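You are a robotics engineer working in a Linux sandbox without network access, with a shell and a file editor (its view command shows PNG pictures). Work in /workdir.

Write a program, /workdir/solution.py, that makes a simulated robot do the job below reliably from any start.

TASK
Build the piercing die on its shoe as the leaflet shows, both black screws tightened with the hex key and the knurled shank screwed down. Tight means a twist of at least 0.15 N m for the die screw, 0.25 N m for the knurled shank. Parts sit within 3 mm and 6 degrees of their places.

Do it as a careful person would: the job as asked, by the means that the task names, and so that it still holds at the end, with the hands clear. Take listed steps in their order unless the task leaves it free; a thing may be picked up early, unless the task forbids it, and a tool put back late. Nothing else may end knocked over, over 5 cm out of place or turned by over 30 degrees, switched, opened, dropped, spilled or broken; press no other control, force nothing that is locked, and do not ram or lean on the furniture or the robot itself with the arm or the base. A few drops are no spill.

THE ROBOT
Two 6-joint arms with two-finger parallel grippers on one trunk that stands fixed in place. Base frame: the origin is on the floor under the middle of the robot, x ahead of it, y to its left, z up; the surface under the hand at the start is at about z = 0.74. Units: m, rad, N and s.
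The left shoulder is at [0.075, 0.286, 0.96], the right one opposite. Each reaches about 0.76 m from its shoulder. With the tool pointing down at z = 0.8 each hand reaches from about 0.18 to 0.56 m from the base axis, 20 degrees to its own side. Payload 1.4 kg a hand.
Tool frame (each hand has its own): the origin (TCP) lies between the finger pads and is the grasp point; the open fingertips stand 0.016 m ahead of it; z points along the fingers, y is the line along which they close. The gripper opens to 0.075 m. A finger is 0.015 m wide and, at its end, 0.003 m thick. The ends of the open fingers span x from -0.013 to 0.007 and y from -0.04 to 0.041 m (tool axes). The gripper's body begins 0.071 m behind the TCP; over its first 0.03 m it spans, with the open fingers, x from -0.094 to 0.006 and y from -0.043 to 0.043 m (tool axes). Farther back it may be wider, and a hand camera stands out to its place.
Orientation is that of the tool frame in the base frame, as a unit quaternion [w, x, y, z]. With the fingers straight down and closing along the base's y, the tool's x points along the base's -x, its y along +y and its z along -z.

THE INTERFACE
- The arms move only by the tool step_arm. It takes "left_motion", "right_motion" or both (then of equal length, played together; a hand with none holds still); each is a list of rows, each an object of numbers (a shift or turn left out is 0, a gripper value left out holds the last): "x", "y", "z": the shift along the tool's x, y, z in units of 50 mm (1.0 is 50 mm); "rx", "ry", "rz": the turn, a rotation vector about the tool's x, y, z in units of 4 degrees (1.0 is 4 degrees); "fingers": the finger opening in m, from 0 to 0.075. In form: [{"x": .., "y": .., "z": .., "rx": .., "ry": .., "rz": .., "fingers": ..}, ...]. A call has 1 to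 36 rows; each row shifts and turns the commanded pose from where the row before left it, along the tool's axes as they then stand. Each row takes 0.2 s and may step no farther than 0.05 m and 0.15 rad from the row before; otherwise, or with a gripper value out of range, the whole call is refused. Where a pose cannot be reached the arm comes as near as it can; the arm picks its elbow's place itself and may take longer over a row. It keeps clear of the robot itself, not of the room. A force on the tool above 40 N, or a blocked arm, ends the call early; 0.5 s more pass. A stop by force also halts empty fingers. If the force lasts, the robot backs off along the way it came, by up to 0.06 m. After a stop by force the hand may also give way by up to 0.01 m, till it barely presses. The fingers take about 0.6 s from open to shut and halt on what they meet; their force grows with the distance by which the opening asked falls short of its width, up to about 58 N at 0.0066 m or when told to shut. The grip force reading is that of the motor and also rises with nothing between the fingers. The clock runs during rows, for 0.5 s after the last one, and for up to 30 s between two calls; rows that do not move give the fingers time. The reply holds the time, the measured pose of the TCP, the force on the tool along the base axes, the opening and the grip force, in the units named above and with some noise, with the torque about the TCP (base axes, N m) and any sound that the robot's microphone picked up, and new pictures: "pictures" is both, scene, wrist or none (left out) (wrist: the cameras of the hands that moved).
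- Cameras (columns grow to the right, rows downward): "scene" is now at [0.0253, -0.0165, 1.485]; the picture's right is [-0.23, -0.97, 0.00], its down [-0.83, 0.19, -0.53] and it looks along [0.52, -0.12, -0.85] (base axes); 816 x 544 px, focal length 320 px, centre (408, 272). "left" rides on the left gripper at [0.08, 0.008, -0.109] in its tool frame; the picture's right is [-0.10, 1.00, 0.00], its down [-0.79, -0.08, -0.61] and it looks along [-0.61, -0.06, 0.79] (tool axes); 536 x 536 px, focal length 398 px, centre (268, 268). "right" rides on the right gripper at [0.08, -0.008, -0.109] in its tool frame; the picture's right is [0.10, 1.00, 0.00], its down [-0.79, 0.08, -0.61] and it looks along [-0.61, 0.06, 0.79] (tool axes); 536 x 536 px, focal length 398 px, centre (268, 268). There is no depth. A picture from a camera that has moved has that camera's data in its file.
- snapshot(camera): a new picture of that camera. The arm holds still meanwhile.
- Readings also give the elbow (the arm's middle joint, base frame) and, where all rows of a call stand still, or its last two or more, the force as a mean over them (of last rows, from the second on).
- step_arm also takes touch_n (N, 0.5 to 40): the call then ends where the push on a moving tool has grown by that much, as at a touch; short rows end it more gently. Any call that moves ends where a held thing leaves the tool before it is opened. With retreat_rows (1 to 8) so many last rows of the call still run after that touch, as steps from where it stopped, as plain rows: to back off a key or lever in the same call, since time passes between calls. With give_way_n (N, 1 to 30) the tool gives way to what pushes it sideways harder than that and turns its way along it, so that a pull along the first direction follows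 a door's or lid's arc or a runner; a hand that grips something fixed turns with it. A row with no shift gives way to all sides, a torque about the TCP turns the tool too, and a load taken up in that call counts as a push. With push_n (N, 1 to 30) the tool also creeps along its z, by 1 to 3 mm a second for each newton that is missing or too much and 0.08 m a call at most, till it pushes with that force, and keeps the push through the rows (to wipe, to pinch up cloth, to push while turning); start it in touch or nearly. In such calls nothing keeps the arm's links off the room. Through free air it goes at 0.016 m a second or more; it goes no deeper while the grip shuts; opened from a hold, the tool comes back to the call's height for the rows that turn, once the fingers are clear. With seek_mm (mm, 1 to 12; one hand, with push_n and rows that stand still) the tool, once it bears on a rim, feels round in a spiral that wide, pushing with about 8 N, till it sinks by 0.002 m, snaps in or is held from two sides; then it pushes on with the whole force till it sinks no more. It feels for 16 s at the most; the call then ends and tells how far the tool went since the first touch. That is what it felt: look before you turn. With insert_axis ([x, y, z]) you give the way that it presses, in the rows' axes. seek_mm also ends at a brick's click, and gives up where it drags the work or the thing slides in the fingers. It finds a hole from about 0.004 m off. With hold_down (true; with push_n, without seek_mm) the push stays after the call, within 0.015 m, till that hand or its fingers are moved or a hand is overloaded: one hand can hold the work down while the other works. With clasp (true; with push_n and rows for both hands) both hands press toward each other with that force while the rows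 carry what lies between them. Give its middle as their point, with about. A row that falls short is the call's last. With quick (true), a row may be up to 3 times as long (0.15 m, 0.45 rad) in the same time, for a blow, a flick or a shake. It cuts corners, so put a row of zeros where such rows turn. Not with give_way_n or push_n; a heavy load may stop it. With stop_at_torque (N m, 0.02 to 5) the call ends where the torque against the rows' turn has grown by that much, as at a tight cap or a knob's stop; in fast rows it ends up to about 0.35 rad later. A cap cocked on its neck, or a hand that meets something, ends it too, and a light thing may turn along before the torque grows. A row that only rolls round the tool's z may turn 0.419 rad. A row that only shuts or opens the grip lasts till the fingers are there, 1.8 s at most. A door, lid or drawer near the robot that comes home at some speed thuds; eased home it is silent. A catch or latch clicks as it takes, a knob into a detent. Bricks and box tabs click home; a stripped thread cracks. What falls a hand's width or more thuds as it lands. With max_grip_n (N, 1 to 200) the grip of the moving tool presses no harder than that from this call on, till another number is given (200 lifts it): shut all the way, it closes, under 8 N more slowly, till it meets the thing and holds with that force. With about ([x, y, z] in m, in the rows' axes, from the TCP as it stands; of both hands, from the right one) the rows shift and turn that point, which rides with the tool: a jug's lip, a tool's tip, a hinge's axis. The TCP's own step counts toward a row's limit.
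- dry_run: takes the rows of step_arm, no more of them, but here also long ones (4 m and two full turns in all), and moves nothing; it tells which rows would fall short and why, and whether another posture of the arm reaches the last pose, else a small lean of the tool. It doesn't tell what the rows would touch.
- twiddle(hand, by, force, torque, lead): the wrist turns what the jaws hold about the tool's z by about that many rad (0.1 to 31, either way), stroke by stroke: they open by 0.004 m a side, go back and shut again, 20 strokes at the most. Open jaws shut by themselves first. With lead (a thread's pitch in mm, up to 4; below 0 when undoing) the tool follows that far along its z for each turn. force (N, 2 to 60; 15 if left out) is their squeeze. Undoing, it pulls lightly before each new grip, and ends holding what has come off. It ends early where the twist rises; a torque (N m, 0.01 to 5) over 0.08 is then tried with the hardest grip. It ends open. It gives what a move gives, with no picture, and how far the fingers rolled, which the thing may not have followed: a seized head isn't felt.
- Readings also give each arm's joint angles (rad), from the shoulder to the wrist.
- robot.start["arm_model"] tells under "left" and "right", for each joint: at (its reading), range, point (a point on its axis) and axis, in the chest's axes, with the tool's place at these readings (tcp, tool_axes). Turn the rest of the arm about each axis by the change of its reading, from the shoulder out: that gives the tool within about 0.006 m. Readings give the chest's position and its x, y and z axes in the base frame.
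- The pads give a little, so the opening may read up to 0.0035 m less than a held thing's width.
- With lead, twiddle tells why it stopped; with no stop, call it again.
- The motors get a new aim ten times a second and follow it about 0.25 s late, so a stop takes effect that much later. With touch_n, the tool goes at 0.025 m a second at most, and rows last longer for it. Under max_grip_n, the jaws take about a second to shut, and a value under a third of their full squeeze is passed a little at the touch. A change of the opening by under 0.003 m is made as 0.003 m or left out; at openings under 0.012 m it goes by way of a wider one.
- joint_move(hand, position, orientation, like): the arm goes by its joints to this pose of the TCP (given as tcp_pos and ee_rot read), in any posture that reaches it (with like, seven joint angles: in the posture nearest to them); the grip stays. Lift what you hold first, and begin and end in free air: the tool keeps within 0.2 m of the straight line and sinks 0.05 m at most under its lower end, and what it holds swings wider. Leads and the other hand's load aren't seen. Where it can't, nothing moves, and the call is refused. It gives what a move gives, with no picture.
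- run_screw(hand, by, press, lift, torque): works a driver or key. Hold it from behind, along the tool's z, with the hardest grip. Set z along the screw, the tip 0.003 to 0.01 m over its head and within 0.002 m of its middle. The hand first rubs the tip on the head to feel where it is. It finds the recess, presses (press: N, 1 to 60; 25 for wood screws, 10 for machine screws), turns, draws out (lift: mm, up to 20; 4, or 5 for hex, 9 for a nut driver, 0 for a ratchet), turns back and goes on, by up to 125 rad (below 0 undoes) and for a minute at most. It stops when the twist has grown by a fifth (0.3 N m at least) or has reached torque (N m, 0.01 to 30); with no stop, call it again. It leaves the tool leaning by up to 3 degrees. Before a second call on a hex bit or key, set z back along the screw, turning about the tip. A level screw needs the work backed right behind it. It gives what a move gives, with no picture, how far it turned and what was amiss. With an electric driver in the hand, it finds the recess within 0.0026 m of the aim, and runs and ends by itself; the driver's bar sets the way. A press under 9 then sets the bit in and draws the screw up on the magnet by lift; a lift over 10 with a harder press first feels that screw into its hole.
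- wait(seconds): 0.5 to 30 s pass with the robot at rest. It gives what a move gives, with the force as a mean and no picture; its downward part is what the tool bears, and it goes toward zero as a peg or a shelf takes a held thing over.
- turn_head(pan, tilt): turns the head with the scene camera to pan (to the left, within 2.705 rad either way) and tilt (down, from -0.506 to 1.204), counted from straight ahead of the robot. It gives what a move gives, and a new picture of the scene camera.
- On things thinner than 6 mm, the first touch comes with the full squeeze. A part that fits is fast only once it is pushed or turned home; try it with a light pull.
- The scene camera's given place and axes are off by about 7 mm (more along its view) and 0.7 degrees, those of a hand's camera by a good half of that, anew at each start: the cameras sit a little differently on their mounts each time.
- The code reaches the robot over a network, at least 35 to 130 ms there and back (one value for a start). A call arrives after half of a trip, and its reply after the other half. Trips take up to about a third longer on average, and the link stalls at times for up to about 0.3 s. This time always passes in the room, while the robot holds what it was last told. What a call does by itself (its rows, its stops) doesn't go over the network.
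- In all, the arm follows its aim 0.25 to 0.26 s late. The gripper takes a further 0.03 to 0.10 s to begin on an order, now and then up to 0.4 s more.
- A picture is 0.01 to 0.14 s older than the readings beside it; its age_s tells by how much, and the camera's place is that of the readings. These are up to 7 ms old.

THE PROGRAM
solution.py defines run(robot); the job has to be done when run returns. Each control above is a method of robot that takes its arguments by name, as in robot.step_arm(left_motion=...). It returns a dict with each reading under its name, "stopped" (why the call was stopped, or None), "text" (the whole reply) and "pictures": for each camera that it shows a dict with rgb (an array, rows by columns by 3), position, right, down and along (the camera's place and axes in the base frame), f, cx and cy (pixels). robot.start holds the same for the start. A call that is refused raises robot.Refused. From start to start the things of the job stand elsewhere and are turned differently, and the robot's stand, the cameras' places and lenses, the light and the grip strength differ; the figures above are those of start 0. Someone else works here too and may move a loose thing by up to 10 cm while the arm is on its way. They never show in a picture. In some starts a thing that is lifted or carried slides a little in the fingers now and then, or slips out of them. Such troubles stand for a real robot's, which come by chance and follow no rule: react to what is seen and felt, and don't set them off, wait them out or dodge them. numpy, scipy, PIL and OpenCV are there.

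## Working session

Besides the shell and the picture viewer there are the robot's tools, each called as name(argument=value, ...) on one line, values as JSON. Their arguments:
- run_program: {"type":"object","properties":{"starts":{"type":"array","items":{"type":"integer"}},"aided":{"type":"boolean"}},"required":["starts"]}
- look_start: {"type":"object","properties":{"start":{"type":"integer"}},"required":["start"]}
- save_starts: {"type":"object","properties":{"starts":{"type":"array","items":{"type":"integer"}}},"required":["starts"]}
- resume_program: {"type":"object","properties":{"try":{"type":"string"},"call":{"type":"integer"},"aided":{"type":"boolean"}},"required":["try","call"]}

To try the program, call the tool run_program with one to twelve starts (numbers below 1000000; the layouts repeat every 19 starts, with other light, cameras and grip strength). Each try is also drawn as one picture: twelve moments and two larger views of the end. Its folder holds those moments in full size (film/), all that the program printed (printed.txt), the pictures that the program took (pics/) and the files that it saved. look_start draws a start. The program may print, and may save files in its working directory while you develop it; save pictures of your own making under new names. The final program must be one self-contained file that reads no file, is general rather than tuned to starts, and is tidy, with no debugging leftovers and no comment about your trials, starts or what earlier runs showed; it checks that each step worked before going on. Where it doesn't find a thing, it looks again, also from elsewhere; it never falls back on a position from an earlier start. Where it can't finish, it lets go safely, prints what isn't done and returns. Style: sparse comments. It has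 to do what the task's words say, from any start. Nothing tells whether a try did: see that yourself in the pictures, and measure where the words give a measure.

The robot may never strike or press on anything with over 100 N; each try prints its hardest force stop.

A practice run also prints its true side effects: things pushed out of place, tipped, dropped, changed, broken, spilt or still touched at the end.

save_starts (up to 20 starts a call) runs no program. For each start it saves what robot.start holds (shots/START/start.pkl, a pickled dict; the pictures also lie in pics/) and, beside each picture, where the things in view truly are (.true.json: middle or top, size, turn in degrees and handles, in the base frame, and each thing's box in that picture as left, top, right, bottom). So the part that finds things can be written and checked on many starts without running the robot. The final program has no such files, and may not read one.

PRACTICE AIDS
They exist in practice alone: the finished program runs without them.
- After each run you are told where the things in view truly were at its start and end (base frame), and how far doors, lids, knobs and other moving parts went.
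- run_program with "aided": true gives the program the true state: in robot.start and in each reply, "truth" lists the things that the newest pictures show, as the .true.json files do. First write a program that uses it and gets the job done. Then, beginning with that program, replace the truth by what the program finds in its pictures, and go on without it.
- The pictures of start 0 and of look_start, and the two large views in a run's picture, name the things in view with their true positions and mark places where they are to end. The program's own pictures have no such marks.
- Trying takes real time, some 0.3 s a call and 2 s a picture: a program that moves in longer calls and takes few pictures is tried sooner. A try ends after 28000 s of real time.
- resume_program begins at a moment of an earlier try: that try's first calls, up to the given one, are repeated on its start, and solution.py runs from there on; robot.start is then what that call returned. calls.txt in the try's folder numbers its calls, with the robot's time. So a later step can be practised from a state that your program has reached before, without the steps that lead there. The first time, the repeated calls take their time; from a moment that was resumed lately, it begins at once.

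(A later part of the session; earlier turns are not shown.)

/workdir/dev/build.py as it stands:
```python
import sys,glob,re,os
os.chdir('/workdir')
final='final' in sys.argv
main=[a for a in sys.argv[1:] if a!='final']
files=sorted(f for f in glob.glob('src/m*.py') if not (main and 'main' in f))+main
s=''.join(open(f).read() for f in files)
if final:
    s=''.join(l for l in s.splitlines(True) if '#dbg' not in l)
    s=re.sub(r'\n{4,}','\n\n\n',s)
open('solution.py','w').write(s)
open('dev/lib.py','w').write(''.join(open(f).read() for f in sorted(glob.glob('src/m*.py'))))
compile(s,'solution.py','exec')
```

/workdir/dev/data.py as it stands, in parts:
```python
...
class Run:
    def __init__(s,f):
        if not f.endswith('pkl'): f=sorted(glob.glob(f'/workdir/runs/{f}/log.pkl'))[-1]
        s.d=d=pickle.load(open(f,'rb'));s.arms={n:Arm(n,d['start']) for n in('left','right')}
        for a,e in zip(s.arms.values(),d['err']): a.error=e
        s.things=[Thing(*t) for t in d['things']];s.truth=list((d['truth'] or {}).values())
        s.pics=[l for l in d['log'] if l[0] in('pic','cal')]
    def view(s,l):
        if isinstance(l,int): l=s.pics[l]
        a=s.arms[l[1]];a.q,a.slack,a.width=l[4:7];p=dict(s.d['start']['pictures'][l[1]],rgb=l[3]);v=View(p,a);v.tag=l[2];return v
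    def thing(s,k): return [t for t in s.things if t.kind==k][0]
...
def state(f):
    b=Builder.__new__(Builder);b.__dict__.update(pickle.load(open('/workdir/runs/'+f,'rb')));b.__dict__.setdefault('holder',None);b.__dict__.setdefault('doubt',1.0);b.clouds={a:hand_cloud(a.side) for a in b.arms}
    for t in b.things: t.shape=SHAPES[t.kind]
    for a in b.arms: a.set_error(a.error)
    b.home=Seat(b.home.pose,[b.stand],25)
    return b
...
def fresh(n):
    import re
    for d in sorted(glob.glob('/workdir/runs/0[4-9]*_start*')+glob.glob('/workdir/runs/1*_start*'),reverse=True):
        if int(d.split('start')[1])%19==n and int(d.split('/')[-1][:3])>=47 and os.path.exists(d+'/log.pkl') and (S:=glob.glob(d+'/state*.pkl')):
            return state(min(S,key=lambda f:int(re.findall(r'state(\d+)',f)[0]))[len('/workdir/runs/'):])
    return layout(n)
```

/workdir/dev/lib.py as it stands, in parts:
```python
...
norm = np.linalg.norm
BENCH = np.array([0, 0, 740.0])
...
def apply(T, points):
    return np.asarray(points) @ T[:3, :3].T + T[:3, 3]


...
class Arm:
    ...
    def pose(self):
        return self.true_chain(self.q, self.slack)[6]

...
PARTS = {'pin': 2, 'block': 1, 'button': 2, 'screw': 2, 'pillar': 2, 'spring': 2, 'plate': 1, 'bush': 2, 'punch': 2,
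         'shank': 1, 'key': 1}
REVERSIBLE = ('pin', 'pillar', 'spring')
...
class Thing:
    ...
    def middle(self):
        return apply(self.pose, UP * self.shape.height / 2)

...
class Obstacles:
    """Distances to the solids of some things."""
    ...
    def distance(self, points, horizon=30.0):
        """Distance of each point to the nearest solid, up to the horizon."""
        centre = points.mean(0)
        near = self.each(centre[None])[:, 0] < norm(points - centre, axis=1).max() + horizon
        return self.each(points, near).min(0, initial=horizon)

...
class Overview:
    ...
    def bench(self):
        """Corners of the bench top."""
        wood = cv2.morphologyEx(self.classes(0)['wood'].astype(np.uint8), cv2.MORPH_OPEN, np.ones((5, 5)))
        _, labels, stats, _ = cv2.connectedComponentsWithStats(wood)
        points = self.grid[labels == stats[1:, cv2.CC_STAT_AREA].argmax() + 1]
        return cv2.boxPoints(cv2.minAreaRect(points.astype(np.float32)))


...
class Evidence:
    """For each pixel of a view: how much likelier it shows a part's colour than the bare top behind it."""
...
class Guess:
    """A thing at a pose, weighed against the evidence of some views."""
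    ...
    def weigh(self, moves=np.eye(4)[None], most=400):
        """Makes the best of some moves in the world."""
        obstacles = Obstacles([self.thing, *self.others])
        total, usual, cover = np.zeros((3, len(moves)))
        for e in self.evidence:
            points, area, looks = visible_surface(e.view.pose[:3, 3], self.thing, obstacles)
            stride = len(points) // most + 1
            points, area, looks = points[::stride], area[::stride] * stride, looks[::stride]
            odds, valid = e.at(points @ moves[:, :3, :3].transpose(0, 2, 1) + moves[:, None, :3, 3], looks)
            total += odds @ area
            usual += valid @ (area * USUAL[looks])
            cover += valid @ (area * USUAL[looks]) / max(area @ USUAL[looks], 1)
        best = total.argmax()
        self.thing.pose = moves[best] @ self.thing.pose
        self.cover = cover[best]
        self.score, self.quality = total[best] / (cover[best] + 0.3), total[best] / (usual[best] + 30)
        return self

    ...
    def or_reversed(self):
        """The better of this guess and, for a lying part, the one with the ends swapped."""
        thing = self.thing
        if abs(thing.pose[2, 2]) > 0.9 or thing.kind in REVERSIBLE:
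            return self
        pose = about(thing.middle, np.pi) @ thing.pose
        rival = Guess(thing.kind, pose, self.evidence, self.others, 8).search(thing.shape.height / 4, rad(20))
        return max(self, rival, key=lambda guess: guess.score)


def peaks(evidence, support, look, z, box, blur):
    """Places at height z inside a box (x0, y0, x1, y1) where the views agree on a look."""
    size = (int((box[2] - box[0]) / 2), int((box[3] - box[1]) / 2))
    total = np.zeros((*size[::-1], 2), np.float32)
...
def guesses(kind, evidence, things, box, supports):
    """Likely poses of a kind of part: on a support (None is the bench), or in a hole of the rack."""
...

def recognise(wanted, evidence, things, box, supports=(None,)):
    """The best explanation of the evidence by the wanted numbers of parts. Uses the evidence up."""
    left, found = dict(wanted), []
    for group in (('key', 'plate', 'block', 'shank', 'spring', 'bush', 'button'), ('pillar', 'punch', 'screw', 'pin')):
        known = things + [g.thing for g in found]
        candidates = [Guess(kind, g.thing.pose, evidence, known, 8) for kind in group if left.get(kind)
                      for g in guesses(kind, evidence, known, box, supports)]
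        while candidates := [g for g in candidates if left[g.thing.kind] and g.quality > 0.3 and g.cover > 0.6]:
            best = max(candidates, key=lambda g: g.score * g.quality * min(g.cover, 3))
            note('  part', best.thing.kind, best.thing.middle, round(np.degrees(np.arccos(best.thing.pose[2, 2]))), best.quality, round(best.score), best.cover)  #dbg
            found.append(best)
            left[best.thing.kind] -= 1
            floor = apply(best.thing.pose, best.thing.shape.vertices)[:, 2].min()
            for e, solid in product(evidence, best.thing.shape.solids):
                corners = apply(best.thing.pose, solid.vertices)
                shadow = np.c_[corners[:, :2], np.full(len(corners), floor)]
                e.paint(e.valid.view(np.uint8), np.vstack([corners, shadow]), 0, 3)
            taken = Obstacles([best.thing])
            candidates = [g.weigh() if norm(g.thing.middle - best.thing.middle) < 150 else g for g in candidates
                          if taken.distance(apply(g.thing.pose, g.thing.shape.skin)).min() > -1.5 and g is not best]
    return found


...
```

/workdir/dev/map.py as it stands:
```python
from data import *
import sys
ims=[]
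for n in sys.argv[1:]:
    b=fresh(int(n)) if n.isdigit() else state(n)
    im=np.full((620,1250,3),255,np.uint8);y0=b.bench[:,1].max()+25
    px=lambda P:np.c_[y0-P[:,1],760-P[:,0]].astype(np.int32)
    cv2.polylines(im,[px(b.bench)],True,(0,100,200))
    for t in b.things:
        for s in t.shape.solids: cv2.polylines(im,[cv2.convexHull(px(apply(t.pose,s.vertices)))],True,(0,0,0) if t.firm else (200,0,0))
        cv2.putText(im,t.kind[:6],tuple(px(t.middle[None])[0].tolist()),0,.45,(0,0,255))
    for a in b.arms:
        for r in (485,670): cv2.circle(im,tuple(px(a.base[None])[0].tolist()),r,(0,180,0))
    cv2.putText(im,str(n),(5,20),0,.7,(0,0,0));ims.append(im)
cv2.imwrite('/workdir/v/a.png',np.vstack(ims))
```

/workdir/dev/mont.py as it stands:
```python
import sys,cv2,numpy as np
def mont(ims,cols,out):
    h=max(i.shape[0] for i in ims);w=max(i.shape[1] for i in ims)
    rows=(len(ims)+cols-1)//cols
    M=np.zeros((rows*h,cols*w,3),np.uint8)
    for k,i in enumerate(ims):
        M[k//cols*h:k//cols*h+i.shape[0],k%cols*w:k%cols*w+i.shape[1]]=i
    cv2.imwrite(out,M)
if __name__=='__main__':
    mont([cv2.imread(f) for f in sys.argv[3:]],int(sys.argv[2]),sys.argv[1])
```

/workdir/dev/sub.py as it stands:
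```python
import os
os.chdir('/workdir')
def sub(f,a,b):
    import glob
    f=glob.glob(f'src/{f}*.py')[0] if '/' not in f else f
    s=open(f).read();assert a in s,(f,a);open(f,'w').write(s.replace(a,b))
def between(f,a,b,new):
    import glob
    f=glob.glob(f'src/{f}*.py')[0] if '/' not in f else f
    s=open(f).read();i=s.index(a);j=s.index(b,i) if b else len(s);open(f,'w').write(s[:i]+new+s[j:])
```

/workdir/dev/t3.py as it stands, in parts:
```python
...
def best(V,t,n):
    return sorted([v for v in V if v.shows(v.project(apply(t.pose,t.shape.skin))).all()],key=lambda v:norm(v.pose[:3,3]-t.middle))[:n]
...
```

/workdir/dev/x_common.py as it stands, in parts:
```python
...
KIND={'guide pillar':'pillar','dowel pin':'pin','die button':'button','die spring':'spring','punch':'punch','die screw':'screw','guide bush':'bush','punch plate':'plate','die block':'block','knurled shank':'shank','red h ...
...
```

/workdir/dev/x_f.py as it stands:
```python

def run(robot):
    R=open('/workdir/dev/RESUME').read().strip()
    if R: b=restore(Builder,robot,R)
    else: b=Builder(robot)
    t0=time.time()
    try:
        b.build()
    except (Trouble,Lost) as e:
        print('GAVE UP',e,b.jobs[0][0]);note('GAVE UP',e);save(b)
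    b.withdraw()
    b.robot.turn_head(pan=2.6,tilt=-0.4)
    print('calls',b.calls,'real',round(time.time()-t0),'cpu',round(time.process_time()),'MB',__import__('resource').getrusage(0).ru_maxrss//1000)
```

```bash
cd /workdir && cat dev/t4.py; cat dev/g1.py; ls runs | awk -F_ '$1>=47' | while read d; do [ -f runs/$d/log.pkl ] && echo -n "$d "; done; cat src/m4_edges.py
```

```text
from data import *
import lib,sys
from multiprocessing import Pool
def detect(n):
    b=layout(n);t0=time.time();Q=[]
    lib.note=lambda*a:Q.append(a) if a[0]=='  part' else 0
    old=[t for t in b.things if t.kind in PARTS];b.things=[t for t in b.things if t.kind not in PARTS]
    F=recognise(PARTS,b.evidence(b.views),b.things,np.r_[b.bench.min(0),b.bench.max(0)])
    F=[getattr(f,'thing',f) for f in F]
    TT=[(KIND[t['name']],np.array(t['centre'])*1e3-BENCH,t['tilt']) for t in b.truth] or [(f.kind,f.middle,np.degrees(np.arccos(f.pose[2,2]))) for f in old]
    A=[(f.middle,min((t[1] for t in TT if t[0]==f.kind),key=lambda p:norm(p-f.middle),default=f.middle+999)) for f in F]
    A=np.array([a for a in A if norm(a[0]-a[1])<40]);M,_=cv2.estimateAffinePartial2D(A[:,0,:2].copy(),A[:,1,:2].copy(),method=cv2.LMEDS)
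    o=[]
    for f,q in zip(F,Q):
        p=M@np.r_[f.middle[:2],1];c=min((t for t in TT if t[0]==f.kind),key=lambda t:norm(t[1][:2]-p),default=None)
        e=norm(c[1][:2]-p) if c else -1
        bad=e>4 or c and abs(c[2]-q[3])>6
        if bad or q[4]<.9 or q[6]<1.6: o.append(f"{f.kind}{q[3]}:q{q[4]:.2f},c{q[6]:.1f}"+(f",BAD e{e:.0f}({f.middle[0]:.0f},{f.middle[1]:.0f})" if bad else ''))
    Mi=np.linalg.inv(np.r_[M,[[0,0,1]]])
    miss=[(k,(Mi@np.r_[c[:2],1])[:2].round(),t) for k,c,t in TT if k in PARTS and not any(f.kind==k and norm(M@np.r_[f.middle[:2],1]-c[:2])<10 for f in F)]
    print(n,len(b.views),f'{time.time()-t0:.0f}s',len(F),' '.join(o),'MISSED' if miss else '',*miss,flush=True)
    pickle.dump([(f.kind,f.pose) for f in F],open(f'../runs/{layout_dir(n)}/found.pkl','wb'))
if __name__=='__main__':
    with Pool(2) as p: p.map(detect,[int(a) for a in sys.argv[1:]] or range(19),1)
# crops of all sweep views around a point: g1.py RUN x y z [half]
from data import *
import sys
r=Run(sys.argv[1]);p=np.array([float(a) for a in sys.argv[2:5]]);half=int(sys.argv[5]) if len(sys.argv)>5 else 40
print([(t['name'],t['centre'],t['tilt']) for t in r.truth if norm(np.array(t['centre'])[:2]*1e3-p[:2])<90])
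ims=[]
for i,l in enumerate(r.pics):
    v=r.view(l);c=v.project(p);loc=apply(inverse(v.pose),p)
    if loc[2]>0 and (c>10).all() and (c<526).all() and v.free[int(c[1]),int(c[0])]:
        near=[t for t in r.things if norm(t.middle-p)<40]
        im=overlay(v,near if len(sys.argv)<7 else [],p,half,240/half/2,[t for t in r.things if t not in near]);cv2.putText(im,f'{i} {norm(loc):.0f}',(3,14),0,.5,(255,255,255));ims.append((norm(loc),im))
ims=[im for _,im in sorted(ims,key=lambda x:x[0])][:18]
while len(ims)%6: ims.append(ims[0]*0)
cv2.imwrite('/workdir/v/a.png',np.vstack([np.hstack(ims[i:i+6]) for i in range(0,len(ims),6)]))
047_start0 047_start2 047_start3 047_start4 049_start0 049_start2 049_start5 049_start6 049_start7 049_start8 050_start10 050_start11 050_start12 050_start13 050_start14 050_start15 050_start16 050_start9 051_start1 051_start10 051_start11 051_start12 051_start13 051_start14 051_start17 051_start18 053_start0 053_start11 053_start12 053_start17 053_start2 053_start6 053_start7 053_start8 057_start12 057_start17 057_start21 057_start27 057_start30 057_start33 057_start48 057_start7 

# ---------------------------------------------------------------- edge fitting

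def edge_points(view, thing, pose, others):
    """Points and tangents, in the thing's frame, of the edges that the view should show."""
    to_camera = inverse(view.pose) @ pose
    eye = inverse(to_camera)[:3, 3]
    shape = thing.shape
    step = max(4 * norm(eye) / view.f, shape.radius / 22)
    lines = []
    if shape.round or thing.kind == 'key':
        for solid in shape.solids:
            hull = cv2.convexHull(view.pixels(apply(to_camera, solid.vertices)).astype(np.float32), returnPoints=False)
            lines.append(polygon(solid.vertices[hull[:, 0]], step))
    if thing.kind != 'key':
        top = shape.solids[-1 if shape.round else 0]
        steepness = (eye[2] - top.pose[2, 3] - top.half[2]) / norm(eye)
        if steepness > (0.2 if shape.round else 0.14):
            lines.append(polygon(top.section(top.half[2], top.chamfer), step))
            lines += [ring(*hole, 20) for hole in shape.holes if steepness > 0.2]
    if not lines:
        return np.zeros((0, 3)), np.zeros((0, 3))
    points, tangents = (np.vstack(column) for column in zip(*lines))
    if thing.kind == 'spring':  # its coil ends lie under its full height
        points[:, 2] = points[:, 2].clip(3, shape.height - 3)
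    world = apply(pose, points)
    seen = view.shows(view.project(world))
    seen &= ~Obstacles([Thing(thing.kind, pose), *others, *view.screens]).hidden(world, view.pose[:3, 3])
    return points[seen], tangents[seen]


def find_edges(image, pixels, normals, reach):
    """Offset along each normal to the strongest edge nearby, and its strength."""
    s = np.arange(-reach - 1, reach + 1.01, 0.5)
    profile = sample(image, pixels[:, None] + s[:, None] * normals[:, None])
    slope, s = norm(profile[:, 2:] - profile[:, :-2], axis=2), s[1:-1]
    k = np.argmax((slope * np.exp(-0.5 * (s / reach) ** 2))[:, 1:-1], 1) + 1
    a, b, c = (slope[np.arange(len(k)), k + j] for j in (-1, 0, 1))
    return s[k] + 0.5 * np.clip(0.5 * (a - c) / np.minimum(a - 2 * b + c, -1e-6), -1, 1), b


class Group:
    """Things that keep their places to each other, in the frame of a point near them."""
    kind = None

    def __init__(self, members, point):
        self.members, self.pose = members, shift(*point)

    def edges(self, view, pose, others):
        lines = []
        for thing in self.members:
            local = inverse(self.pose) @ thing.pose
            points, tangents = edge_points(view, thing, pose @ local, [t for t in others if t is not thing])
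            lines.append((apply(local, points), tangents @ local[:3, :3].T))
        return (np.vstack(column) for column in zip(*lines))


def motions(views, thing, pose, freedom):
    """How a thing moves in each view, and last in the world: by its freedom, and by each camera's play."""
    count = freedom.shape[1]
    ways = np.zeros((len(views) + 1, 6, count + 3 * len(views)))
    ways[..., :count] = freedom
    for i, view in enumerate(views):
        columns, play = slice(count + 3 * i, count + 3 * i + 3), pose[:3, :3].T @ view.play
        ways[i, :3, columns] -= play
        if view.carries is thing:
            ways[:, :3, columns] += play
    return ways


class Fit:
    """A thing's pose fitted to edges in some views.

    The pose moves along the columns of freedom (twists in the thing's frame, each as long as its
    expected error). Gives the share of edge points that were matched, and the information gained.
    """

    def __init__(self, views, thing, pose, freedom, others=(), reaches=(6, 4, 2, 2), start=0.0):
        ways = motions(views, thing, pose, freedom)
        size = ways.shape[2]
        moved = np.zeros(size) + start
        self.poses, self.share = [pose @ twist(x) for x in ways @ moved], 0.0
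        images = [view.image for view in views]
        for reach in reaches:
            terms = [self.match(*seen, thing, others, reach) for seen in zip(views, images, self.poses)]
            J, offsets, strength = (np.concatenate(column) for column in zip(*terms))
            self.count = len(offsets)
            if self.count < 12:
                self.share = 0.0
                break
            # Blur makes a part look a little thicker or thinner, in each view by its own amount.
            swell = np.repeat(0.4 * (thing.kind in PARTS) * np.eye(len(views)), [len(term[1]) for term in terms], 0)
            A = np.c_[np.vstack([term[0] @ way for term, way in zip(terms, ways)]), swell]
            step = np.zeros(A.shape[1])
            for scale in (reach / 1.5, reach / 3, reach / 5, reach / 5):
                weights = np.clip(strength / 6 - 0.4, 0, 1) / (scale ** 2 + (offsets - A @ step) ** 2) / 4
                covariance = np.linalg.inv(A.T * weights @ A + np.eye(len(step)))
                step = covariance @ (A.T * weights @ offsets - np.pad(moved, (0, len(views))))
            moved += step[:size]
            self.poses = [T @ twist(x) for T, x in zip(self.poses, ways @ step[:size])]
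            self.share = np.mean((abs(offsets - A @ step) < 0.8) & (strength > 4))
            self.information, self.covariance = J.T * weights @ J, ways[-1] @ covariance[:size, :size] @ ways[-1].T
        self.pose = self.poses[-1]
        self.moved = moved[:freedom.shape[1]]  #dbg

    @staticmethod
    def match(view, image, pose, thing, others, reach):
        if isinstance(thing, Group):
            points, tangents = thing.edges(view, pose, others)
        else:
            points, tangents = edge_points(view, thing, pose, others)
        T = inverse(view.pose) @ pose
        local = apply(T, points)
        pixels = view.pixels(local)
        normals = unit(view.pixels(apply(T, points + 0.1 * tangents)) - pixels)[:, ::-1] * (-1, 1)
        offsets, strength = find_edges(image, pixels, normals, reach)
        depth = np.maximum(local[:, 2:], 1)
        pull = np.c_[normals, -(normals * local[:, :2] / depth).sum(1)] * view.f / depth @ T[:3, :3]
        return np.c_[pull, np.cross(points, pull)], offsets, strength


def wide_fit(views, thing, pose, freedom, others, random):
    """The better of the fits from a pose and from the most promising one farther off."""
    ways, outlines = motions(views, thing, pose, freedom), []
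    for view in views:
        points, tangents = (a[::2] for a in edge_points(view, thing, pose, others))
        along = unit(view.project(apply(pose, points + 0.1 * tangents)) - view.project(apply(pose, points)))
        outlines.append((points, 1.5 * along[:, ::-1] * (-1, 1), cv2.GaussianBlur(view.image, (0, 0), 1)))
    best = np.zeros(ways.shape[2])
    for block in (slice(freedom.shape[1]), slice(freedom.shape[1], None)) * 2:
        draws = np.tile(best, (1200, 1))
        draws[1:, block] = random.normal(size=draws[1:, block].shape) * random.uniform(0.3, 3, (1199, 1))
        score = -1.5 * (draws ** 2).sum(1)
        for view, way, (points, across, image) in zip(views, ways, outlines):
            moves = (draws @ way.T)[:, None]
            pixels = view.project(apply(pose, points + moves[..., :3] + np.cross(moves[..., 3:], points)))
            score += np.minimum(norm(sample(image, pixels + across) - sample(image, pixels - across), axis=2), 30).sum(1)
        best = draws[score.argmax()]
    near, far = (Fit(views, thing, pose, freedom, others, (6, 3, 2, 2), start) for start in (0, best))
    note('    wide', near.share, near.count, far.share, far.count)  #dbg
    return far if far.share * far.count ** 0.5 > 1.03 * near.share * near.count ** 0.5 else near


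def freedom(pose, *motions):
    """Twists in a thing's frame for motions in the world: (direction, size) or (axis, size, point)."""
    columns = [np.r_[np.multiply(m[0], m[1]), 0, 0, 0] if len(m) == 2
               else m[1] * np.r_[np.cross(m[2], m[0]), m[0]] for m in motions]
    return adjoint(inverse(pose)) @ np.array(columns).T


def sliding(thing, pose, mm, angle, lift=0.01):
    middle = apply(pose, UP * thing.shape.height / 2)
    return freedom(pose, ((1, 0, 0), mm), ((0, 1, 0), mm), (UP, lift), (UP, angle, middle))


def loose(mm, angle):
    return np.diag([mm] * 3 + [angle] * 3)


def register(view, thing, others, span):
    """Fits the pose of a big thing that may lie span pixels from where it is expected."""
    if span < 8:
        return Fit([view], thing, thing.pose, loose(3, 0.015), others, (span, 3, 2, 2))
    image = view.image
    slope = np.sqrt((cv2.Sobel(image, -1, 1, 0) ** 2 + cv2.Sobel(image, -1, 0, 1) ** 2).sum(2))
    slope = cv2.GaussianBlur(np.minimum(slope, 100), (0, 0), 2) * view.free
    offsets = np.mgrid[-span:span + 1:2, -span:span + 1:2].reshape(2, -1).T
    fits = []
    for turn in (0, -0.05, 0.05) if span > 25 else (0,):
        pose = thing.pose @ rot_z(turn)
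        points = edge_points(view, thing, pose, others)[0]
        if len(points):
            best = offsets[sample(slope, view.project(apply(pose, points)) + offsets[:, None]).mean(1).argmax()]
            pose = shift(*view.pose[:3, :2] @ best * apply(inverse(view.pose), pose[:3, 3])[2] / view.f) @ pose
        fits.append(Fit([view], thing, pose, loose(15, 0.05), others, (8, 6, 4, 3, 2, 2)))
    return max(fits, key=lambda fit: fit.share)
```

```bash
cd /workdir && python -c "import scipy;print(scipy.__version__)"; cat > dev/t6.py <<'E'
# offline recognition over logged runs: t6.py [run names]
from data import *
import lib,sys,re
from multiprocessing import Pool
def load_run(d):
    S=glob.glob(f'/workdir/runs/{d}/state*.pkl');b=state(min(S,key=lambda f:int(re.findall(r'state(\d+)',f)[0]))[len('/workdir/runs/'):])
    r=Run(d);return b,r
def detect(d):
    try: b,r=load_run(d)
    except Exception as e: print(d,'cannot load',repr(e)[:60]);return
    views=[r.view(l) for l in r.pics][:72];t0=time.time();Q=[]
    lib.note=lambda*a:Q.append(a) if a[0]=='  part' else 0
    things=[t for t in b.things if t.kind not in PARTS or t.kind=='key']
    F=[g.thing for g in recognise(Counter(PARTS)-Counter(['key']),[Evidence(v,b.bench,things) for v in views],things,np.r_[b.bench.min(0),b.bench.max(0)])]
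    TT=[(KIND[t['name']],np.array(t['centre'])*1e3-BENCH,t['tilt']) for t in r.truth if t['name'] in KIND]
    if not TT: print(d,'no truth');return
    A=[(f.middle,min((t[1] for t in TT if t[0]==f.kind),key=lambda p:norm(p-f.middle),default=f.middle+999)) for f in F]
    A=np.array([a for a in A if norm(a[0]-a[1])<40]);M,_=cv2.estimateAffinePartial2D(A[:,0,:2].copy(),A[:,1,:2].copy(),method=cv2.LMEDS)
    o=[]
    for f,q in zip(F,Q):
        p=M@np.r_[f.middle[:2],1];c=min((t for t in TT if t[0]==f.kind),key=lambda t:norm(t[1][:2]-p),default=None)
        e=norm(c[1][:2]-p) if c else -1
        bad=e>4.5 or c and abs(c[2]-q[3])>6 and not (f.kind in REVERSIBLE and abs(180-c[2]-q[3])<6)
        if bad or q[4]<.6 or q[6]<1.: o.append(f"{f.kind}{q[3]}:q{q[4]:.2f},c{q[6]:.1f}"+(f",BAD e{e:.0f}({f.middle[0]:.0f},{f.middle[1]:.0f})" if bad else ''))
    Mi=np.linalg.inv(np.r_[M,[[0,0,1]]])
    miss=[(k,(Mi@np.r_[c[:2],1])[:2].round(),t) for k,c,t in TT if k in PARTS and k!='key' and not any(f.kind==k and norm(M@np.r_[f.middle[:2],1]-c[:2])<10 for f in F)]
    print(d,len(views),f'{time.time()-t0:.0f}s',len(F),' '.join(o),'MISSED' if miss else '',*miss,flush=True)
if __name__=='__main__':
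    D=sys.argv[1:] or [d.split('/')[-2] for d in sorted(glob.glob('/workdir/runs/*/log.pkl')) if int(d.split('/')[-2][:3])>=47]
    with Pool(2,maxtasksperchild=1) as p: p.map(detect,D,1)
E
python dev/build.py dev/x_common.py dev/x_f.py; cd dev; export OMP_NUM_THREADS=1 OPENBLAS_NUM_THREADS=1; timeout 570 python t6.py > /workdir/v/t6_base.txt 2>&1; cat /workdir/v/t6_base.txt
```

```text
1.16.1
047_start0 50 11s 17  
047_start2 53 11s 17  
047_start4 54 11s 17  
047_start3 55 12s 17  
049_start0 51 11s 17  
049_start2 51 11s 17  
049_start5 53 11s 17  
049_start6 55 11s 17  
049_start7 54 10s 17  
049_start8 53 11s 17  
050_start10 55 11s 17  
050_start11 51 10s 17  
050_start13 52 10s 17  
050_start12 54 11s 17  
050_start14 53 11s 17  
050_start15 56 11s 17  
050_start16 48 11s 17  
050_start9 55 12s 17  
051_start1 52 12s 17  
051_start10 54 12s 17  
051_start11 58 13s 17  
051_start12 54 11s 17  
051_start13 52 11s 17  
051_start14 54 13s 17  
051_start17 53 12s 17  
051_start18 53 11s 17  
053_start0 52 11s 17  
053_start11 60 12s 17  
053_start12 56 11s 17  
053_start17 56 12s 17  
053_start2 52 11s 17  
053_start6 56 12s 17  
053_start7 53 11s 17  
053_start8 51 11s 17  
057_start12 52 10s 17  
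057_start17 52 11s 17  
057_start21 53 11s 17  
057_start27 52 11s 17  
057_start30 72 15s 16 punch87:q2.41,c3.5,BAD e196(465,-154) MISSED ('pin', array([ 471., -153.]), 90) ('punch', array([301., -44.]), 0)
057_start33 52 12s 17  
057_start48 50 11s 17 punch87:q2.28,c2.8,BAD e222(518,280) pin0:q1.27,c6.4,BAD e81(559,61) screw81:q1.43,c0.8,BAD e5(586,171) MISSED ('pin', array([523., 279.]), 90) ('punch', array([557.,  62.]), 0)
057_start7 52 11s 17  
```

```bash
cd /workdir && cat > dev/t7.py <<'E'
from t6 import *
for d in sys.argv[1:]:
    b,r=load_run(d);views=[r.view(l) for l in r.pics][:52];lib.note=lambda*a:0
    things=[t for t in b.things if t.kind not in PARTS or t.kind=='key'];E=[Evidence(v,b.bench,things) for v in views];box=np.r_[b.bench.min(0),b.bench.max(0)]
    known=things+[g.thing for g in recognise({k:PARTS[k] for k in ('plate','block','shank','spring','bush','button')},E,things,box)]
    for kind in ('pillar','punch','screw','pin'):
        for g in sorted((Guess(kind,g.thing.pose,E,known,8) for g in guesses(kind,E,known,box,(None,))),key=lambda g:-g.score)[:9]:
            print(d[-2:],kind,g.thing.middle.round(),round(np.degrees(np.arccos(g.thing.pose[2,2]))),'score %d q %.2f cover %.1f total %d merit %d'%(g.score,g.quality,g.cover,g.score*(g.cover+.3),g.score*g.quality*min(g.cover,3)),'gap %.1f'%Obstacles(known).distance(apply(g.thing.pose,g.thing.shape.skin)).min())
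E
cd dev; export OMP_NUM_THREADS=1 OPENBLAS_NUM_THREADS=1; python t7.py 057_start30 057_start48
```

```text
30 pillar [498. -40.  61.] 0 score 2498 q 2.27 cover 6.1 total 16078 merit 17045 gap -6.0
30 pillar [499.  10.  61.] 0 score 2309 q 2.15 cover 6.1 total 14697 merit 14863 gap -6.0
30 punch [ 465. -153.    6.] 87 score 1159 q 2.28 cover 4.2 total 5207 merit 7928 gap -1.9
30 punch [ 270. -142.   24.] 0 score 715 q 1.86 cover 7.7 total 5751 merit 3985 gap 30.0
30 punch [301. -44.  24.] 0 score 676 q 1.79 cover 8.0 total 5599 merit 3634 gap 30.0
30 screw [ 547. -174.    6.] 81 score 721 q 1.60 cover 8.0 total 5988 merit 3467 gap 30.0
30 screw [ 331. -113.    6.] 81 score 643 q 1.44 cover 8.0 total 5342 merit 2779 gap 13.6
30 screw [ 468. -153.    6.] 81 score 496 q 1.11 cover 7.5 total 3863 merit 1656 gap 3.8
30 screw [ 336. -107.   14.] 180 score 270 q 0.69 cover 7.7 total 2170 merit 560 gap 15.2
30 screw [ 461. -151.   14.] 180 score 144 q 0.38 cover 6.7 total 1017 merit 167 gap 5.0
30 screw [ 546. -182.   14.] 180 score 85 q 0.20 cover 8.0 total 713 merit 52 gap 30.0
30 pin [ 470. -153.    5.] 90 score 771 q 2.49 cover 7.8 total 6224 merit 5757 gap 2.4
30 pin [278.  -4.  18.] 0 score 383 q 2.55 cover 8.0 total 3180 merit 2933 gap 30.0
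30 pin [ 332. -111.    5.] 90 score 117 q 0.36 cover 8.0 total 975 merit 126 gap 13.9
30 pin [ 547. -175.    5.] 90 score 21 q 0.05 cover 8.0 total 179 merit 3 gap 28.9
48 pillar [545. 170.  61.] 0 score 2631 q 2.48 cover 5.5 total 15302 merit 19600 gap -6.0
48 pillar [545. 220.  61.] 0 score 2073 q 2.02 cover 5.9 total 12848 merit 12547 gap -6.0
48 punch [518. 280.   6.] 87 score 1084 q 2.28 cover 2.8 total 3359 merit 6914 gap -1.1
48 punch [370. -14.  24.] 0 score 705 q 1.96 cover 7.8 total 5744 merit 4143 gap 30.0
48 punch [558.  62.  24.] 0 score 695 q 1.92 cover 7.1 total 5150 merit 4013 gap 4.3
48 punch [693. 141.   6.] 87 score -5 q -0.01 cover 7.8 total -46 merit 0 gap 8.9
48 screw [521. 278.   6.] 81 score 739 q 1.68 cover 3.4 total 2745 merit 3735 gap 2.4
48 screw [684. 147.   6.] 81 score 640 q 1.56 cover 8.0 total 5316 merit 2998 gap 25.4
48 screw [586. 171.   6.] 81 score 327 q 0.89 cover 1.7 total 645 merit 485 gap 1.9
48 screw [514. 278.  14.] 180 score 160 q 0.60 cover 5.8 total 979 merit 288 gap 1.4
48 screw [802. 167.   6.] 81 score 128 q 0.51 cover 0.5 total 107 merit 35 gap -1.4
48 screw [793. 164.  14.] 180 score 107 q 0.52 cover 0.2 total 50 merit 9 gap -2.9
48 pin [522. 281.   5.] 90 score 798 q 2.82 cover 4.8 total 4107 merit 6756 gap 4.4
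48 pin [589. -14.  18.] 0 score 370 q 2.41 cover 8.0 total 3073 merit 2678 gap 25.5
48 pin [369. -14.  18.] 0 score 306 q 2.00 cover 8.0 total 2532 merit 1839 gap 30.0
48 pin [585. 164.   5.] 90 score 283 q 0.98 cover 2.2 total 714 merit 616 gap 4.0
48 pin [796. 169.   5.] 90 score 239 q 1.75 cover 0.9 total 282 merit 368 gap 2.2
48 pin [773. 167.   5.] 90 score 187 q 1.34 cover 0.7 total 182 merit 168 gap -1.0
48 pin [559.  61.  18.] 0 score 172 q 1.36 cover 6.9 total 1240 merit 704 gap 4.9
48 pin [683. 147.   5.] 90 score 161 q 0.53 cover 8.0 total 1343 merit 258 gap 23.6
```

```bash
cd /workdir && head -30 src/m0_geom.py && PYTHONPATH=dev python - <<'E'
from sub import *
sub('m4d_','''        self.cover = cover[best]
        self.score, self.quality = total[best] / (cover[best] + 0.3), total[best] / (usual[best] + 30)
''','''        self.total, self.cover = total[best], cover[best]
        self.score, self.quality = self.total / (self.cover + 0.3), self.total / (usual[best] + 30)
''')
sub('m4d_','''        return max(self, rival, key=lambda guess: guess.score)
''','''        return max(self, rival, key=lambda guess: guess.score)

    def overlaps(self, other):
        a, b = self.thing, other.thing
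        return norm(a.middle - b.middle) < 170 and Obstacles([a]).distance(apply(b.pose, b.shape.skin)).min() < -1.5
''')
sub('m4d_','''def recognise(wanted''','''def best_set(candidates, wanted):
    """The guesses that together explain the most, in the wanted numbers and clear of each other."""
    clashes = [[g in pair for g in candidates] for pair in combinations(candidates, 2) if Guess.overlaps(*pair)]
    kinds = [[g.thing.kind == kind for g in candidates] for kind in wanted]
    limits = (np.array(clashes + kinds, float), 0, [1] * len(clashes) + list(wanted.values()))
    chosen = milp([-g.total for g in candidates], integrality=1, bounds=(0, 1), constraints=limits).x
    return list(compress(candidates, chosen > 0.5))


def recognise(wanted''')
sub('m4d_','''            best = max(candidates, key=lambda g: g.score * g.quality * min(g.cover, 3))''','''            best = max(best_set(candidates, left), key=lambda g: g.score * g.quality * min(g.cover, 3))''')
sub('m4d_','''            taken = Obstacles([best.thing])
            candidates = [g.weigh() if norm(g.thing.middle - best.thing.middle) < 150 else g for g in candidates
                          if taken.distance(apply(g.thing.pose, g.thing.shape.skin)).min() > -1.5 and g is not best]
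''','''            candidates = [g.weigh() if norm(g.thing.middle - best.thing.middle) < 150 else g for g in candidates
                          if g is not best and not best.overlaps(g)]
''')
E
grep -n "import" src/m0_geom.py; grep -h "  grip" runs/05[37]_*/notes.txt 2>/dev/null | head -3; ls runs/057_start7 | head -20; cat dev/s.sh
```

```text
"""Builds the piercing die on its shoe.

Lengths are in mm. The world frame is the base frame with z = 0 on the bench top.
"""
from collections import Counter
from contextlib import suppress
from functools import cache
from itertools import product

import cv2
import numpy as np
from scipy.optimize import least_squares
from scipy.spatial.transform import Rotation
import pickle, time, os, sys  #dbg

cv2.setNumThreads(1)
rad = np.radians
norm = np.linalg.norm
BENCH = np.array([0, 0, 740.0])
UP = np.array([0, 0, 1.0])


class Trouble(Exception):
    """A step did not work out."""


class Lost(Exception):
    """A thing is no longer where it was thought to be."""

    def __init__(self, thing, how):
5:from collections import Counter
6:from contextlib import suppress
7:from functools import cache
8:from itertools import product
10:import cv2
11:import numpy as np
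12:from scipy.optimize import least_squares
13:from scipy.spatial.transform import Rotation
14:import pickle, time, os, sys  #dbg
  grip 8.3 10.0 [-0.39 -0.11 -0.2   0.09 -0.16  0.04]
  grip 8.6 10.0 [-1.75  0.35 -0.01 -0.13  0.05 -0.19]
  grip 55.9 56.0 [ 0.01  0.72 -0.21  0.03  0.27 -0.19]
calls.txt
film
film.png
log.pkl
notes.txt
pics
printed.txt
shots
solution.py
state1006.pkl
state1071.pkl
state1402.pkl
state1445.pkl
state1448.pkl
state1493.pkl
state1534.pkl
state1583.pkl
state1629.pkl
state1669.pkl
state1707.pkl
#!/bin/bash
# s.sh RUNGLOB : events only
for d in /workdir/runs/$1; do echo "#### $(basename $d)"; sed 's/array//g; s/np.float64//g; s/  */ /g' $d/notes.txt | awk '/^== state/{s=$3" "$5" "$6} /PECK|DOUBT|LOST|TROUBLE|GAVE|REFUSED|STOP|tight path -[1-9][0-9]/{ if ($0 !~ /torque grew/) {k=$1; if (s!=ps){printf "\n[%s]", s; ps=s; pk=""; pl=""}; if (k=="PECK") printf "+"; else if ($0==pl) printf "*"; else {sub(/ the /," "); printf " %s;", substr($0,1,'${2:-50}')}; if (k!="PECK") pl=$0; pk=k}}' | cut -c1-${3:-330}; echo; done | grep -v '^$'
```

```bash
cd /workdir && sed -i 's/^from itertools import product/from itertools import combinations, compress, product/; s/^from scipy.optimize import least_squares/from scipy.optimize import least_squares, milp/' src/m0_geom.py && python dev/build.py dev/x_common.py dev/x_f.py; cd dev; export OMP_NUM_THREADS=1 OPENBLAS_NUM_THREADS=1; timeout 570 python t6.py > /workdir/v/t6_new.txt 2>&1; grep -v "17  $" /workdir/v/t6_new.txt; wc -l /workdir/v/t6_new.txt; cd ..; dev/s.sh '057*' 50 700; cat runs/05[0137]_*/notes.txt | grep "  grip" | awk '{d=sprintf("%.1f",$2-$3); c[$3]=c[$3]" "d} END{for(k in c){n=split(c[k],a," ");mn=99;mx=-99;for(i=1;i<=n;i++){if(a[i]+0<mn&&a[i]+0>-3.6)mn=a[i]+0;if(a[i]+0>mx&&a[i]+0<1)mx=a[i]+0};print k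,n,mn,mx}}' | sort -n
```

```text
057_start48 50 12s 17 screw81:q1.43,c0.8,BAD e5(586,171) 
42 /workdir/v/t6_new.txt
#### 057_start12
[470  ] TROUBLE key has slipped in the fingers;
[899  ] TROUBLE key has slipped in the fingers;+
[1415 a pillar] TROUBLE left hand lands on something;+ DOUBT;
[1715 a bush] TROUBLE right hand lands on something; TROUBLE right hand lands on something; TROUBLE right hand lands on something; TROUBLE right hand lands on something; TROUBLE right hand lands on something; TROUBLE right hand lands on something; TROUBLE right hand lands on something; TROUBLE right hand lands on something; TROUBLE right hand lands on something; TROUBLE right hand lands on something; GAVE UP bush could not be brought to its place;
#### 057_start17
#### 057_start21
#### 057_start27
[246 a block]  STOP right stopped in row 5 (right hand): held th; LOST block slipped out of the fingers;
[480  ] TROUBLE key has slipped in the fingers;
[1477 a spring]  STOP right stopped in row 1 (right hand): held th; LOST spring slipped out of the fingers;  STOP right stopped in row 5 (right hand): held th; LOST spring slipped out of the fingers;
#### 057_start30
[486 a pin] LOST pin did not come between the fingers;
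[1151 a block] TROUBLE right hand lands on something; TROUBLE right hand lands on something;+++ TROUBLE block does not go in; TROUBLE right hand lands on something;+++ TROUBLE block does not go in; TROUBLE right hand lands on something;+ TROUBLE right hand lands on something;+ TROUBLE right hand lands on something;+++ TROUBLE block does not go in;+  STOP right stopped in row 2 (right hand): force o;++ TROUBLE block does not go in; GAVE UP block could not be brought to its place;
#### 057_start33
[1052  ]+
#### 057_start48
[214 a pin] LOST pin did not come between the fingers;  STOP left stopped in row 5 (left hand): held thin; LOST pin slipped out of the fingers; TROUBLE right hand lands on something; TROUBLE right hand lands on something;+ TROUBLE right hand lands on something;+ TROUBLE right hand lands on something; TROUBLE right hand lands on something; TROUBLE right hand lands on something; TROUBLE right hand lands on something; GAVE UP pin could not be brought to its place;
#### 057_start7
[223 a pin]+
[274 a block]+
[321 a button] LOST button is not where it was;
[388 a button]  STOP right stopped in row 4 (right hand): held th; LOST button slipped out of the fingers;
[589  ] TROUBLE key has slipped in the fingers;
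[ 78 42.3 -99
[-0. 1 42.9 -99
[-0.01 1 43 -99
[-0.02 1 43 -99
[-0.03 3 42.6 -99
[-0.04 1 42.6 -99
[-0.07 2 42.7 -99
[-0.08 1 42.9 -99
[-0.13 4 42.4 -99
[-0.18 1 42.9 -99
[-0.19 1 42.7 -99
[-0.2 1 42.9 -99
[-0.22 4 42.9 -99
[-0.23 1 42.9 -99
[-0.25 1 42.7 -99
[-0.26 2 42.5 -99
[-0.27 1 42.6 -99
[-0.29 1 42.5 -99
[-0.32 1 42.7 -99
[-0.33 2 42.6 -99
[-0.35 1 42.6 -99
[-0.4 1 43 -99
[-0.42 3 42.8 -99
[-0.43 1 42.5 -99
[-0.45 1 42.3 -99
[-0.46 3 42.8 -99
[-0.51 2 42.5 -99
[-0.52 1 42.4 -99
[-0.54 2 42.6 -99
[-0.56 1 42.9 -99
[-0.57 1 42.7 -99
[-0.58 1 42.8 -99
[-0.63 1 42.8 -99
[-0.64 2 42.8 -99
[-0.67 1 42.9 -99
[-0.71 2 42.6 -99
[-0.72 1 42.7 -99
[-0.74 1 42.5 -99
[-0.75 1 42.7 -99
[-0.77 1 42.9 -99
[-0.81 1 43 -99
[-0.83 2 42.7 -99
[-0.89 1 42.9 -99
[-0.91 1 42.7 -99
[-0.92 1 42.9 -99
[-0.93 1 42.9 -99
[-0.97 1 42.6 -99
[-1.08 2 42.3 -99
[-1.11 1 42.9 -99
[-1.16 1 42.3 -99
[-1.2 1 42.8 -99
[-1.21 1 42.8 -99
[-1.23 1 42.8 -99
[-1.29 1 43 -99
[-1.38 2 42.7 -99
[-1.41 1 42.8 -99
[-1.5 1 42.8 -99
[-1.54 1 42.8 -99
[-1.56 1 42.8 -99
[-1.78 1 42.7 -99
[-1.83 1 42.3 -99
[-1.93 1 42.7 -99
[0.06 1 42.8 -99
[0.19 1 42.7 -99
[0.28 1 42.9 -99
[0.63 1 42.8 -99
[1.11 1 42.8 -99
[1.17 1 42.7 -99
[1.2 1 42.9 -99
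[1.4 1 42.8 -99
[1.88 1 42.7 -99
[2.64 1 42.3 -99
[4.54 1 43 -99
[4.77 1 42.8 -99
[5.86 1 42.8 -99
[6.35 1 42.8 -99
[6.44 1 42.8 -99
[6.97 1 42.8 -99
[7.41 1 43.2 -99
[7.73 1 43 -99
[8.73 1 42.2 -99
6.75 1 -1.2 -1.2
8.0 7 -3.3 -3.1
10.0 79 -1.7 0.9
13.0 74 -2.8 -0.8
14.0 42 -1.8 -1.4
16.0 51 -1 -0.7
18 37 -1 -0.6
19.0 61 -2.6 -1.2
20.0 15 -0.9 -0.6
29.0 1 -0.4 -0.4
30.0 56 -3.2 -1
32.0 51 -1.7 -0.8
35.0 1 -1.4 -1.4
44.0 24 -1.6 -0.3
50.0 25 -0.3 0
56.0 36 -0.4 0
68.0 5 -0.2 -0.1
```

```bash
cd /workdir && cat src/m8b_screw.py; cd dev; export OMP_NUM_THREADS=1 OPENBLAS_NUM_THREADS=1; python map.py 12
```

```text
# ---------------------------------------------------------------- turning screws

PITCH, SCREW_TRAVEL = 1.25, 4.5
KEY_PINCH = (-7, 0, -1)


def turned_by(pose, degrees):
    """An upright part's pose after a clockwise turn."""
    return pose @ rot_z(-rad(degrees))


class Stroke:
    """The longest of some clockwise turns that a hand can make with its hold on an upright part."""

    def __init__(self, body, thing, pose, arm, hold, opening, rise, lengths):
        self.arm, self.hold, self.length, self.cost = arm, hold, 0, np.inf
        tools = np.array([turned_by(pose, a) @ hold.pose for a in range(0, 360, 6)])
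        ease = np.minimum(arm.margin(tools), arm.margin(shift(z=rise) @ tools))
        cloud, obstacles = body.cloud(arm, opening, hold.width), Obstacles(body.others(thing))
        for i in np.nonzero(ease > 0.05)[0]:
            ease[i] = min(ease[i], body.gap(cloud, tools[i], obstacles) / 40)
        for length in lengths:
            worst = np.min([np.roll(ease, -k) for k in range(length // 6 + 1)], 0)
            if worst.max() > 0.05:
                self.length, self.start = length, turned_by(pose, 6 * worst.argmax())
                self.cost = 0.12 / min(worst.max(), 0.6) + 600 / length
                break


class Screwer(Handler):
    """Tightens the screws with the key, and the shank by hand."""

    def wind(self, arm, tool, axis, length, torque):
        """Turns a tool pose clockwise about an upright axis. Returns whether the twist reached a torque."""
        path = [about(axis, -rad(a)) @ tool for a in range(6, length + 1, 6)]
        log = []  #dbg
        if self.follow(arm, path, 29, stop_at_torque=0.4):
            for angle in np.arange(wrap(-yaw_of(arm.pose @ inverse(tool)) - 1) + 1.09, rad(length + 3), 0.07):
                stopped = self.follow(arm, [about(axis, -angle) @ tool], 29)
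                log.append(round(float(arm.torque[2]), 2))  #dbg
                if stopped or arm.torque[2] > torque:
                    break
        tight = arm.torque[2] > torque
        note('   wound', np.degrees(-yaw_of(arm.pose @ inverse(tool))), 'Tz', arm.torque[2], log[:12], 'F', arm.force, 'off', apply(arm.pose @ inverse(tool), axis) - axis)  #dbg
        self.follow(arm, [about(axis, rad(3 + 3 * tight)) @ arm.pose])
        return tight

    def swing_back(self, arm, tool, axis):
        angle = wrap(yaw_of(tool @ inverse(arm.pose)) - 2) + 2
        self.follow(arm, [about(axis, a) @ tool for a in np.linspace(-angle, 0, 16)])
        self.anchor(arm)

    def key_plan(self, screws):
        """The stance at the stand, and a stroke for each screw."""
        best, obstacles = (np.inf,), Obstacles(self.others(self.key))
        for arm, tilt in product(self.arms, range(-16, 73, 8)):
            hold = Hold(shift(z=108) @ pointing(0, rad(tilt)) @ shift(*np.negative(KEY_PINCH)), KEY_PINCH, 18, 0)
            stances = []
            for end, skew in product((0, 180), (0, -6, 6, -12, 12, -17, 17, -22, 22)):
                seat = Seat(turned_by(self.home.pose, end + skew), [self.stand], 25)
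                tool = seat.pose @ hold.pose
                margin = min(arm.margin(tool), arm.margin(shift(z=35) @ tool))
                if margin > 0.02 and self.gap(self.cloud(arm, 75), tool, obstacles) > 5:
                    cost = 0.12 / min(margin, 0.6) + (skew / 15) ** 2 + (tilt / 30) ** 2
                    stances.append(Stance(seat, arm, hold, tool, 35, 0, 40 + abs(skew), cost))
            if stances:
                stance = min(stances, key=lambda s: s.cost)
                strokes = [Stroke(self, self.key, shift(*s.pose[:2, 3], 48), arm, hold, 18, 20, (126, 66)) for s in screws]
                best = min(best, (stance.cost + sum(s.cost for s in strokes), stance, strokes), key=lambda way: way[0])
        if not np.isfinite(best[0]):
            raise Trouble('the key is out of reach')
        note('key plan', best[0], best[1].arm.name, 'tilt', np.degrees(np.arccos(-best[1].hold.pose[2, 2])), best[1].opening - 40, [s.length for s in best[2]])  #dbg
        return best[1:]

    def way_back(self, stance):
        """A stance at the stand with more room for the arm, from which the key is turned to the given one."""
        arm, axis = stance.arm, stance.seat.entry
        cloud, obstacles = self.cloud(arm, 30), Obstacles(self.others(self.key))

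        def ease(angle):
            tools = [about(axis, a) @ stance.tool for a in np.linspace(0, angle, 5)]
            return min(0.3, arm.margin(shift(z=35) @ tools[-1]), *(self.gap(cloud, T, obstacles) / 25 for T in tools))

        angle = max(rad([0, -10, 10, -20, 20, -30, 30, -40, 40]), key=ease)
        note('  way back', np.degrees(angle), ease(0), ease(angle))  #dbg
        back = Stance(stance.seat, arm, stance.hold, about(axis, angle) @ stance.tool, 35, 0, stance.opening, 0)
        back.turn, back.astray = -angle, stance.astray
        return back

    def steady_error(self, stroke, head, vantages, seat):
        """The share of the hand's error that does not turn with the key, from its tip as seen at both ends of a stroke."""
        arm, tool, seen = stroke.arm, stroke.arm.pose, []
        self.watch_key(stroke.hold, vantages, seat)
        self.follow(arm, [about(head, a) @ tool for a in np.linspace(0, -rad(stroke.length), 16)])
        for _ in range(2):
            self.track(self.observe(arm, vantages, seat))
            seen.append((arm.pose[:3, :3], (self.key.pose - arm.pose)[:3, 3] + arm.astray))
            self.swing_back(arm, tool, head)
        (A, a), (B, b) = seen
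        turn = B @ A.T
        return np.r_[np.linalg.solve((np.eye(3) - turn)[:2, :2], (b - turn @ a)[:2]), arm.astray[2]].clip(-4, 4)

    def watch_key(self, hold, vantages, seat):
        """Follows the key in the fingers, and gives up the hold once it has slipped far."""
        share = self.track(self.observe(self.holder, vantages, seat))
        slip = untwist(shift(*np.negative(hold.pinch)) @ self.grip @ hold.pose @ shift(*hold.pinch))
        note('  held', slip[:3], np.degrees(norm(slip[3:])), self.near(self.key))  #dbg
        if share < 0.4 or norm(slip[:3]) > 10 or norm(slip[3:]) > rad(12):
            raise Trouble('the key has slipped in the fingers')

    def tighten(self, screw, stroke):
        """Sets the key into a screw and turns it, stroke by stroke, till it meets the torque twice running."""
        arm, upright = stroke.arm, frame(stroke.start[:3, :3], 0)
        seat = Seat(screw.pose, [t for t in self.things if t.firm and t.kind in ('block', 'button')], 50)
        head = apply(screw.seat.pose, UP * screw.shape.height)
        self.use(arm)
        self.travel(arm, shift(*head + 14 * UP) @ upright @ inverse(self.grip))
        swept = [turned_by(stroke.start, a) @ stroke.hold.pose for a in np.linspace(0, stroke.length, 7)]
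        vantages = self.vantages(arm, head + np.outer((1, 15, 50), UP), swept)
        steady, tight = self.steady_error(stroke, head, vantages, seat), False
        note('  steady', steady)  #dbg
        for _ in range(3600 // stroke.length):
            self.watch_key(stroke.hold, vantages, seat)
            arm.astray = steady
            grip = inverse(arm.pose) @ self.key.pose
            tip, sunk = grip[:3, 3], (screw.seat.pose - screw.pose)[2, 3]
            note('  head', head, sunk, self.near(screw))  #dbg
            goal = shift(*head) @ upright @ inverse(grip)
            tool = shift(z=-5.5 - sunk) @ self.descend(arm, goal, tip, np.outer((7, 4.5, 2.5), UP) - UP * sunk / 2, 0.8)
            self.follow(arm, [tool], 3)
            note('   in', apply(arm.pose, tip) - apply(goal, tip), arm.force)  #dbg
            tool = shift(z=max(arm.force[2] - 8, 0) / 2) @ tool
            was_tight, tight = tight, self.wind(arm, tool, apply(tool, tip), stroke.length, 0.45)
            self.slide(arm, shift(z=17 + sunk) @ arm.pose, 7)
            screw.pose = shift(z=-min(sunk + stroke.length / 400, SCREW_TRAVEL)) @ screw.seat.pose
            if tight and was_tight:
                return
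            self.swing_back(arm, shift(z=17 + sunk) @ tool, head)
        raise Trouble('a screw does not get tight')

    def screw_down(self, shank, seat):
        """Turns the standing shank by its knurled rim till it is tight in its seat."""
        strokes = [Stroke(self, shank, shift(z=3) @ seat.pose, arm, hold, 58, 52, range(168, 40, -18))
                   for arm, hold in product(self.arms, holds('shank'))
                   if hold.width == 44 and hold.pinch[2] in (8, 11) and hold.pose[2, 2] < -0.3]
        stroke = min(strokes, key=lambda s: s.cost + s.hold.cost + 3 * s.hold.pose[2, 2])
        if not stroke.length:
            raise Trouble('the shank is out of reach')
        arm, axis, tool = stroke.arm, seat.entry, shift(z=-3) @ stroke.start @ stroke.hold.pose
        note('stroke', arm.name, stroke.length, stroke.cost, stroke.hold.pinch, 'tilt', np.degrees(np.arccos(-stroke.hold.pose[2, 2])))  #dbg
        self.use(arm)
        self.travel(arm, shift(z=55) @ tool, 58)
        height, tight = shank.pose[2, 3] - seat.pose[2, 3], False
        self.descend(arm, shift(z=height) @ tool, (0, 0, 10), np.outer((30, 12, 3), UP))
        for count in range(2400 // stroke.length):
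            goal = shift(z=max(height - count * PITCH * stroke.length / 360, 0.5)) @ tool
            self.slide(arm, goal)
            self.stay(arm, 1, fingers=0)
            note('  grip', arm.width, apply(arm.pose @ inverse(goal), axis) - axis, self.near(shank))  #dbg
            gripped = arm.width > 40
            tight = gripped and self.wind(arm, shift(z=-2) @ goal, axis, stroke.length, 0.55)
            self.stay(arm, 1, fingers=58)
            if tight or not gripped:
                break
            self.swing_back(arm, goal, axis)
        self.slide(arm, shift(z=55) @ arm.pose)
        shank.pose, shank.seat = seat.pose, seat
        self.inspect(shank, self.observe(arm, self.vantages(arm, seat.entry + np.outer((6, 14), UP), [arm.pose]), seat))
        if not tight:
            raise Trouble('the shank does not get tight')
```

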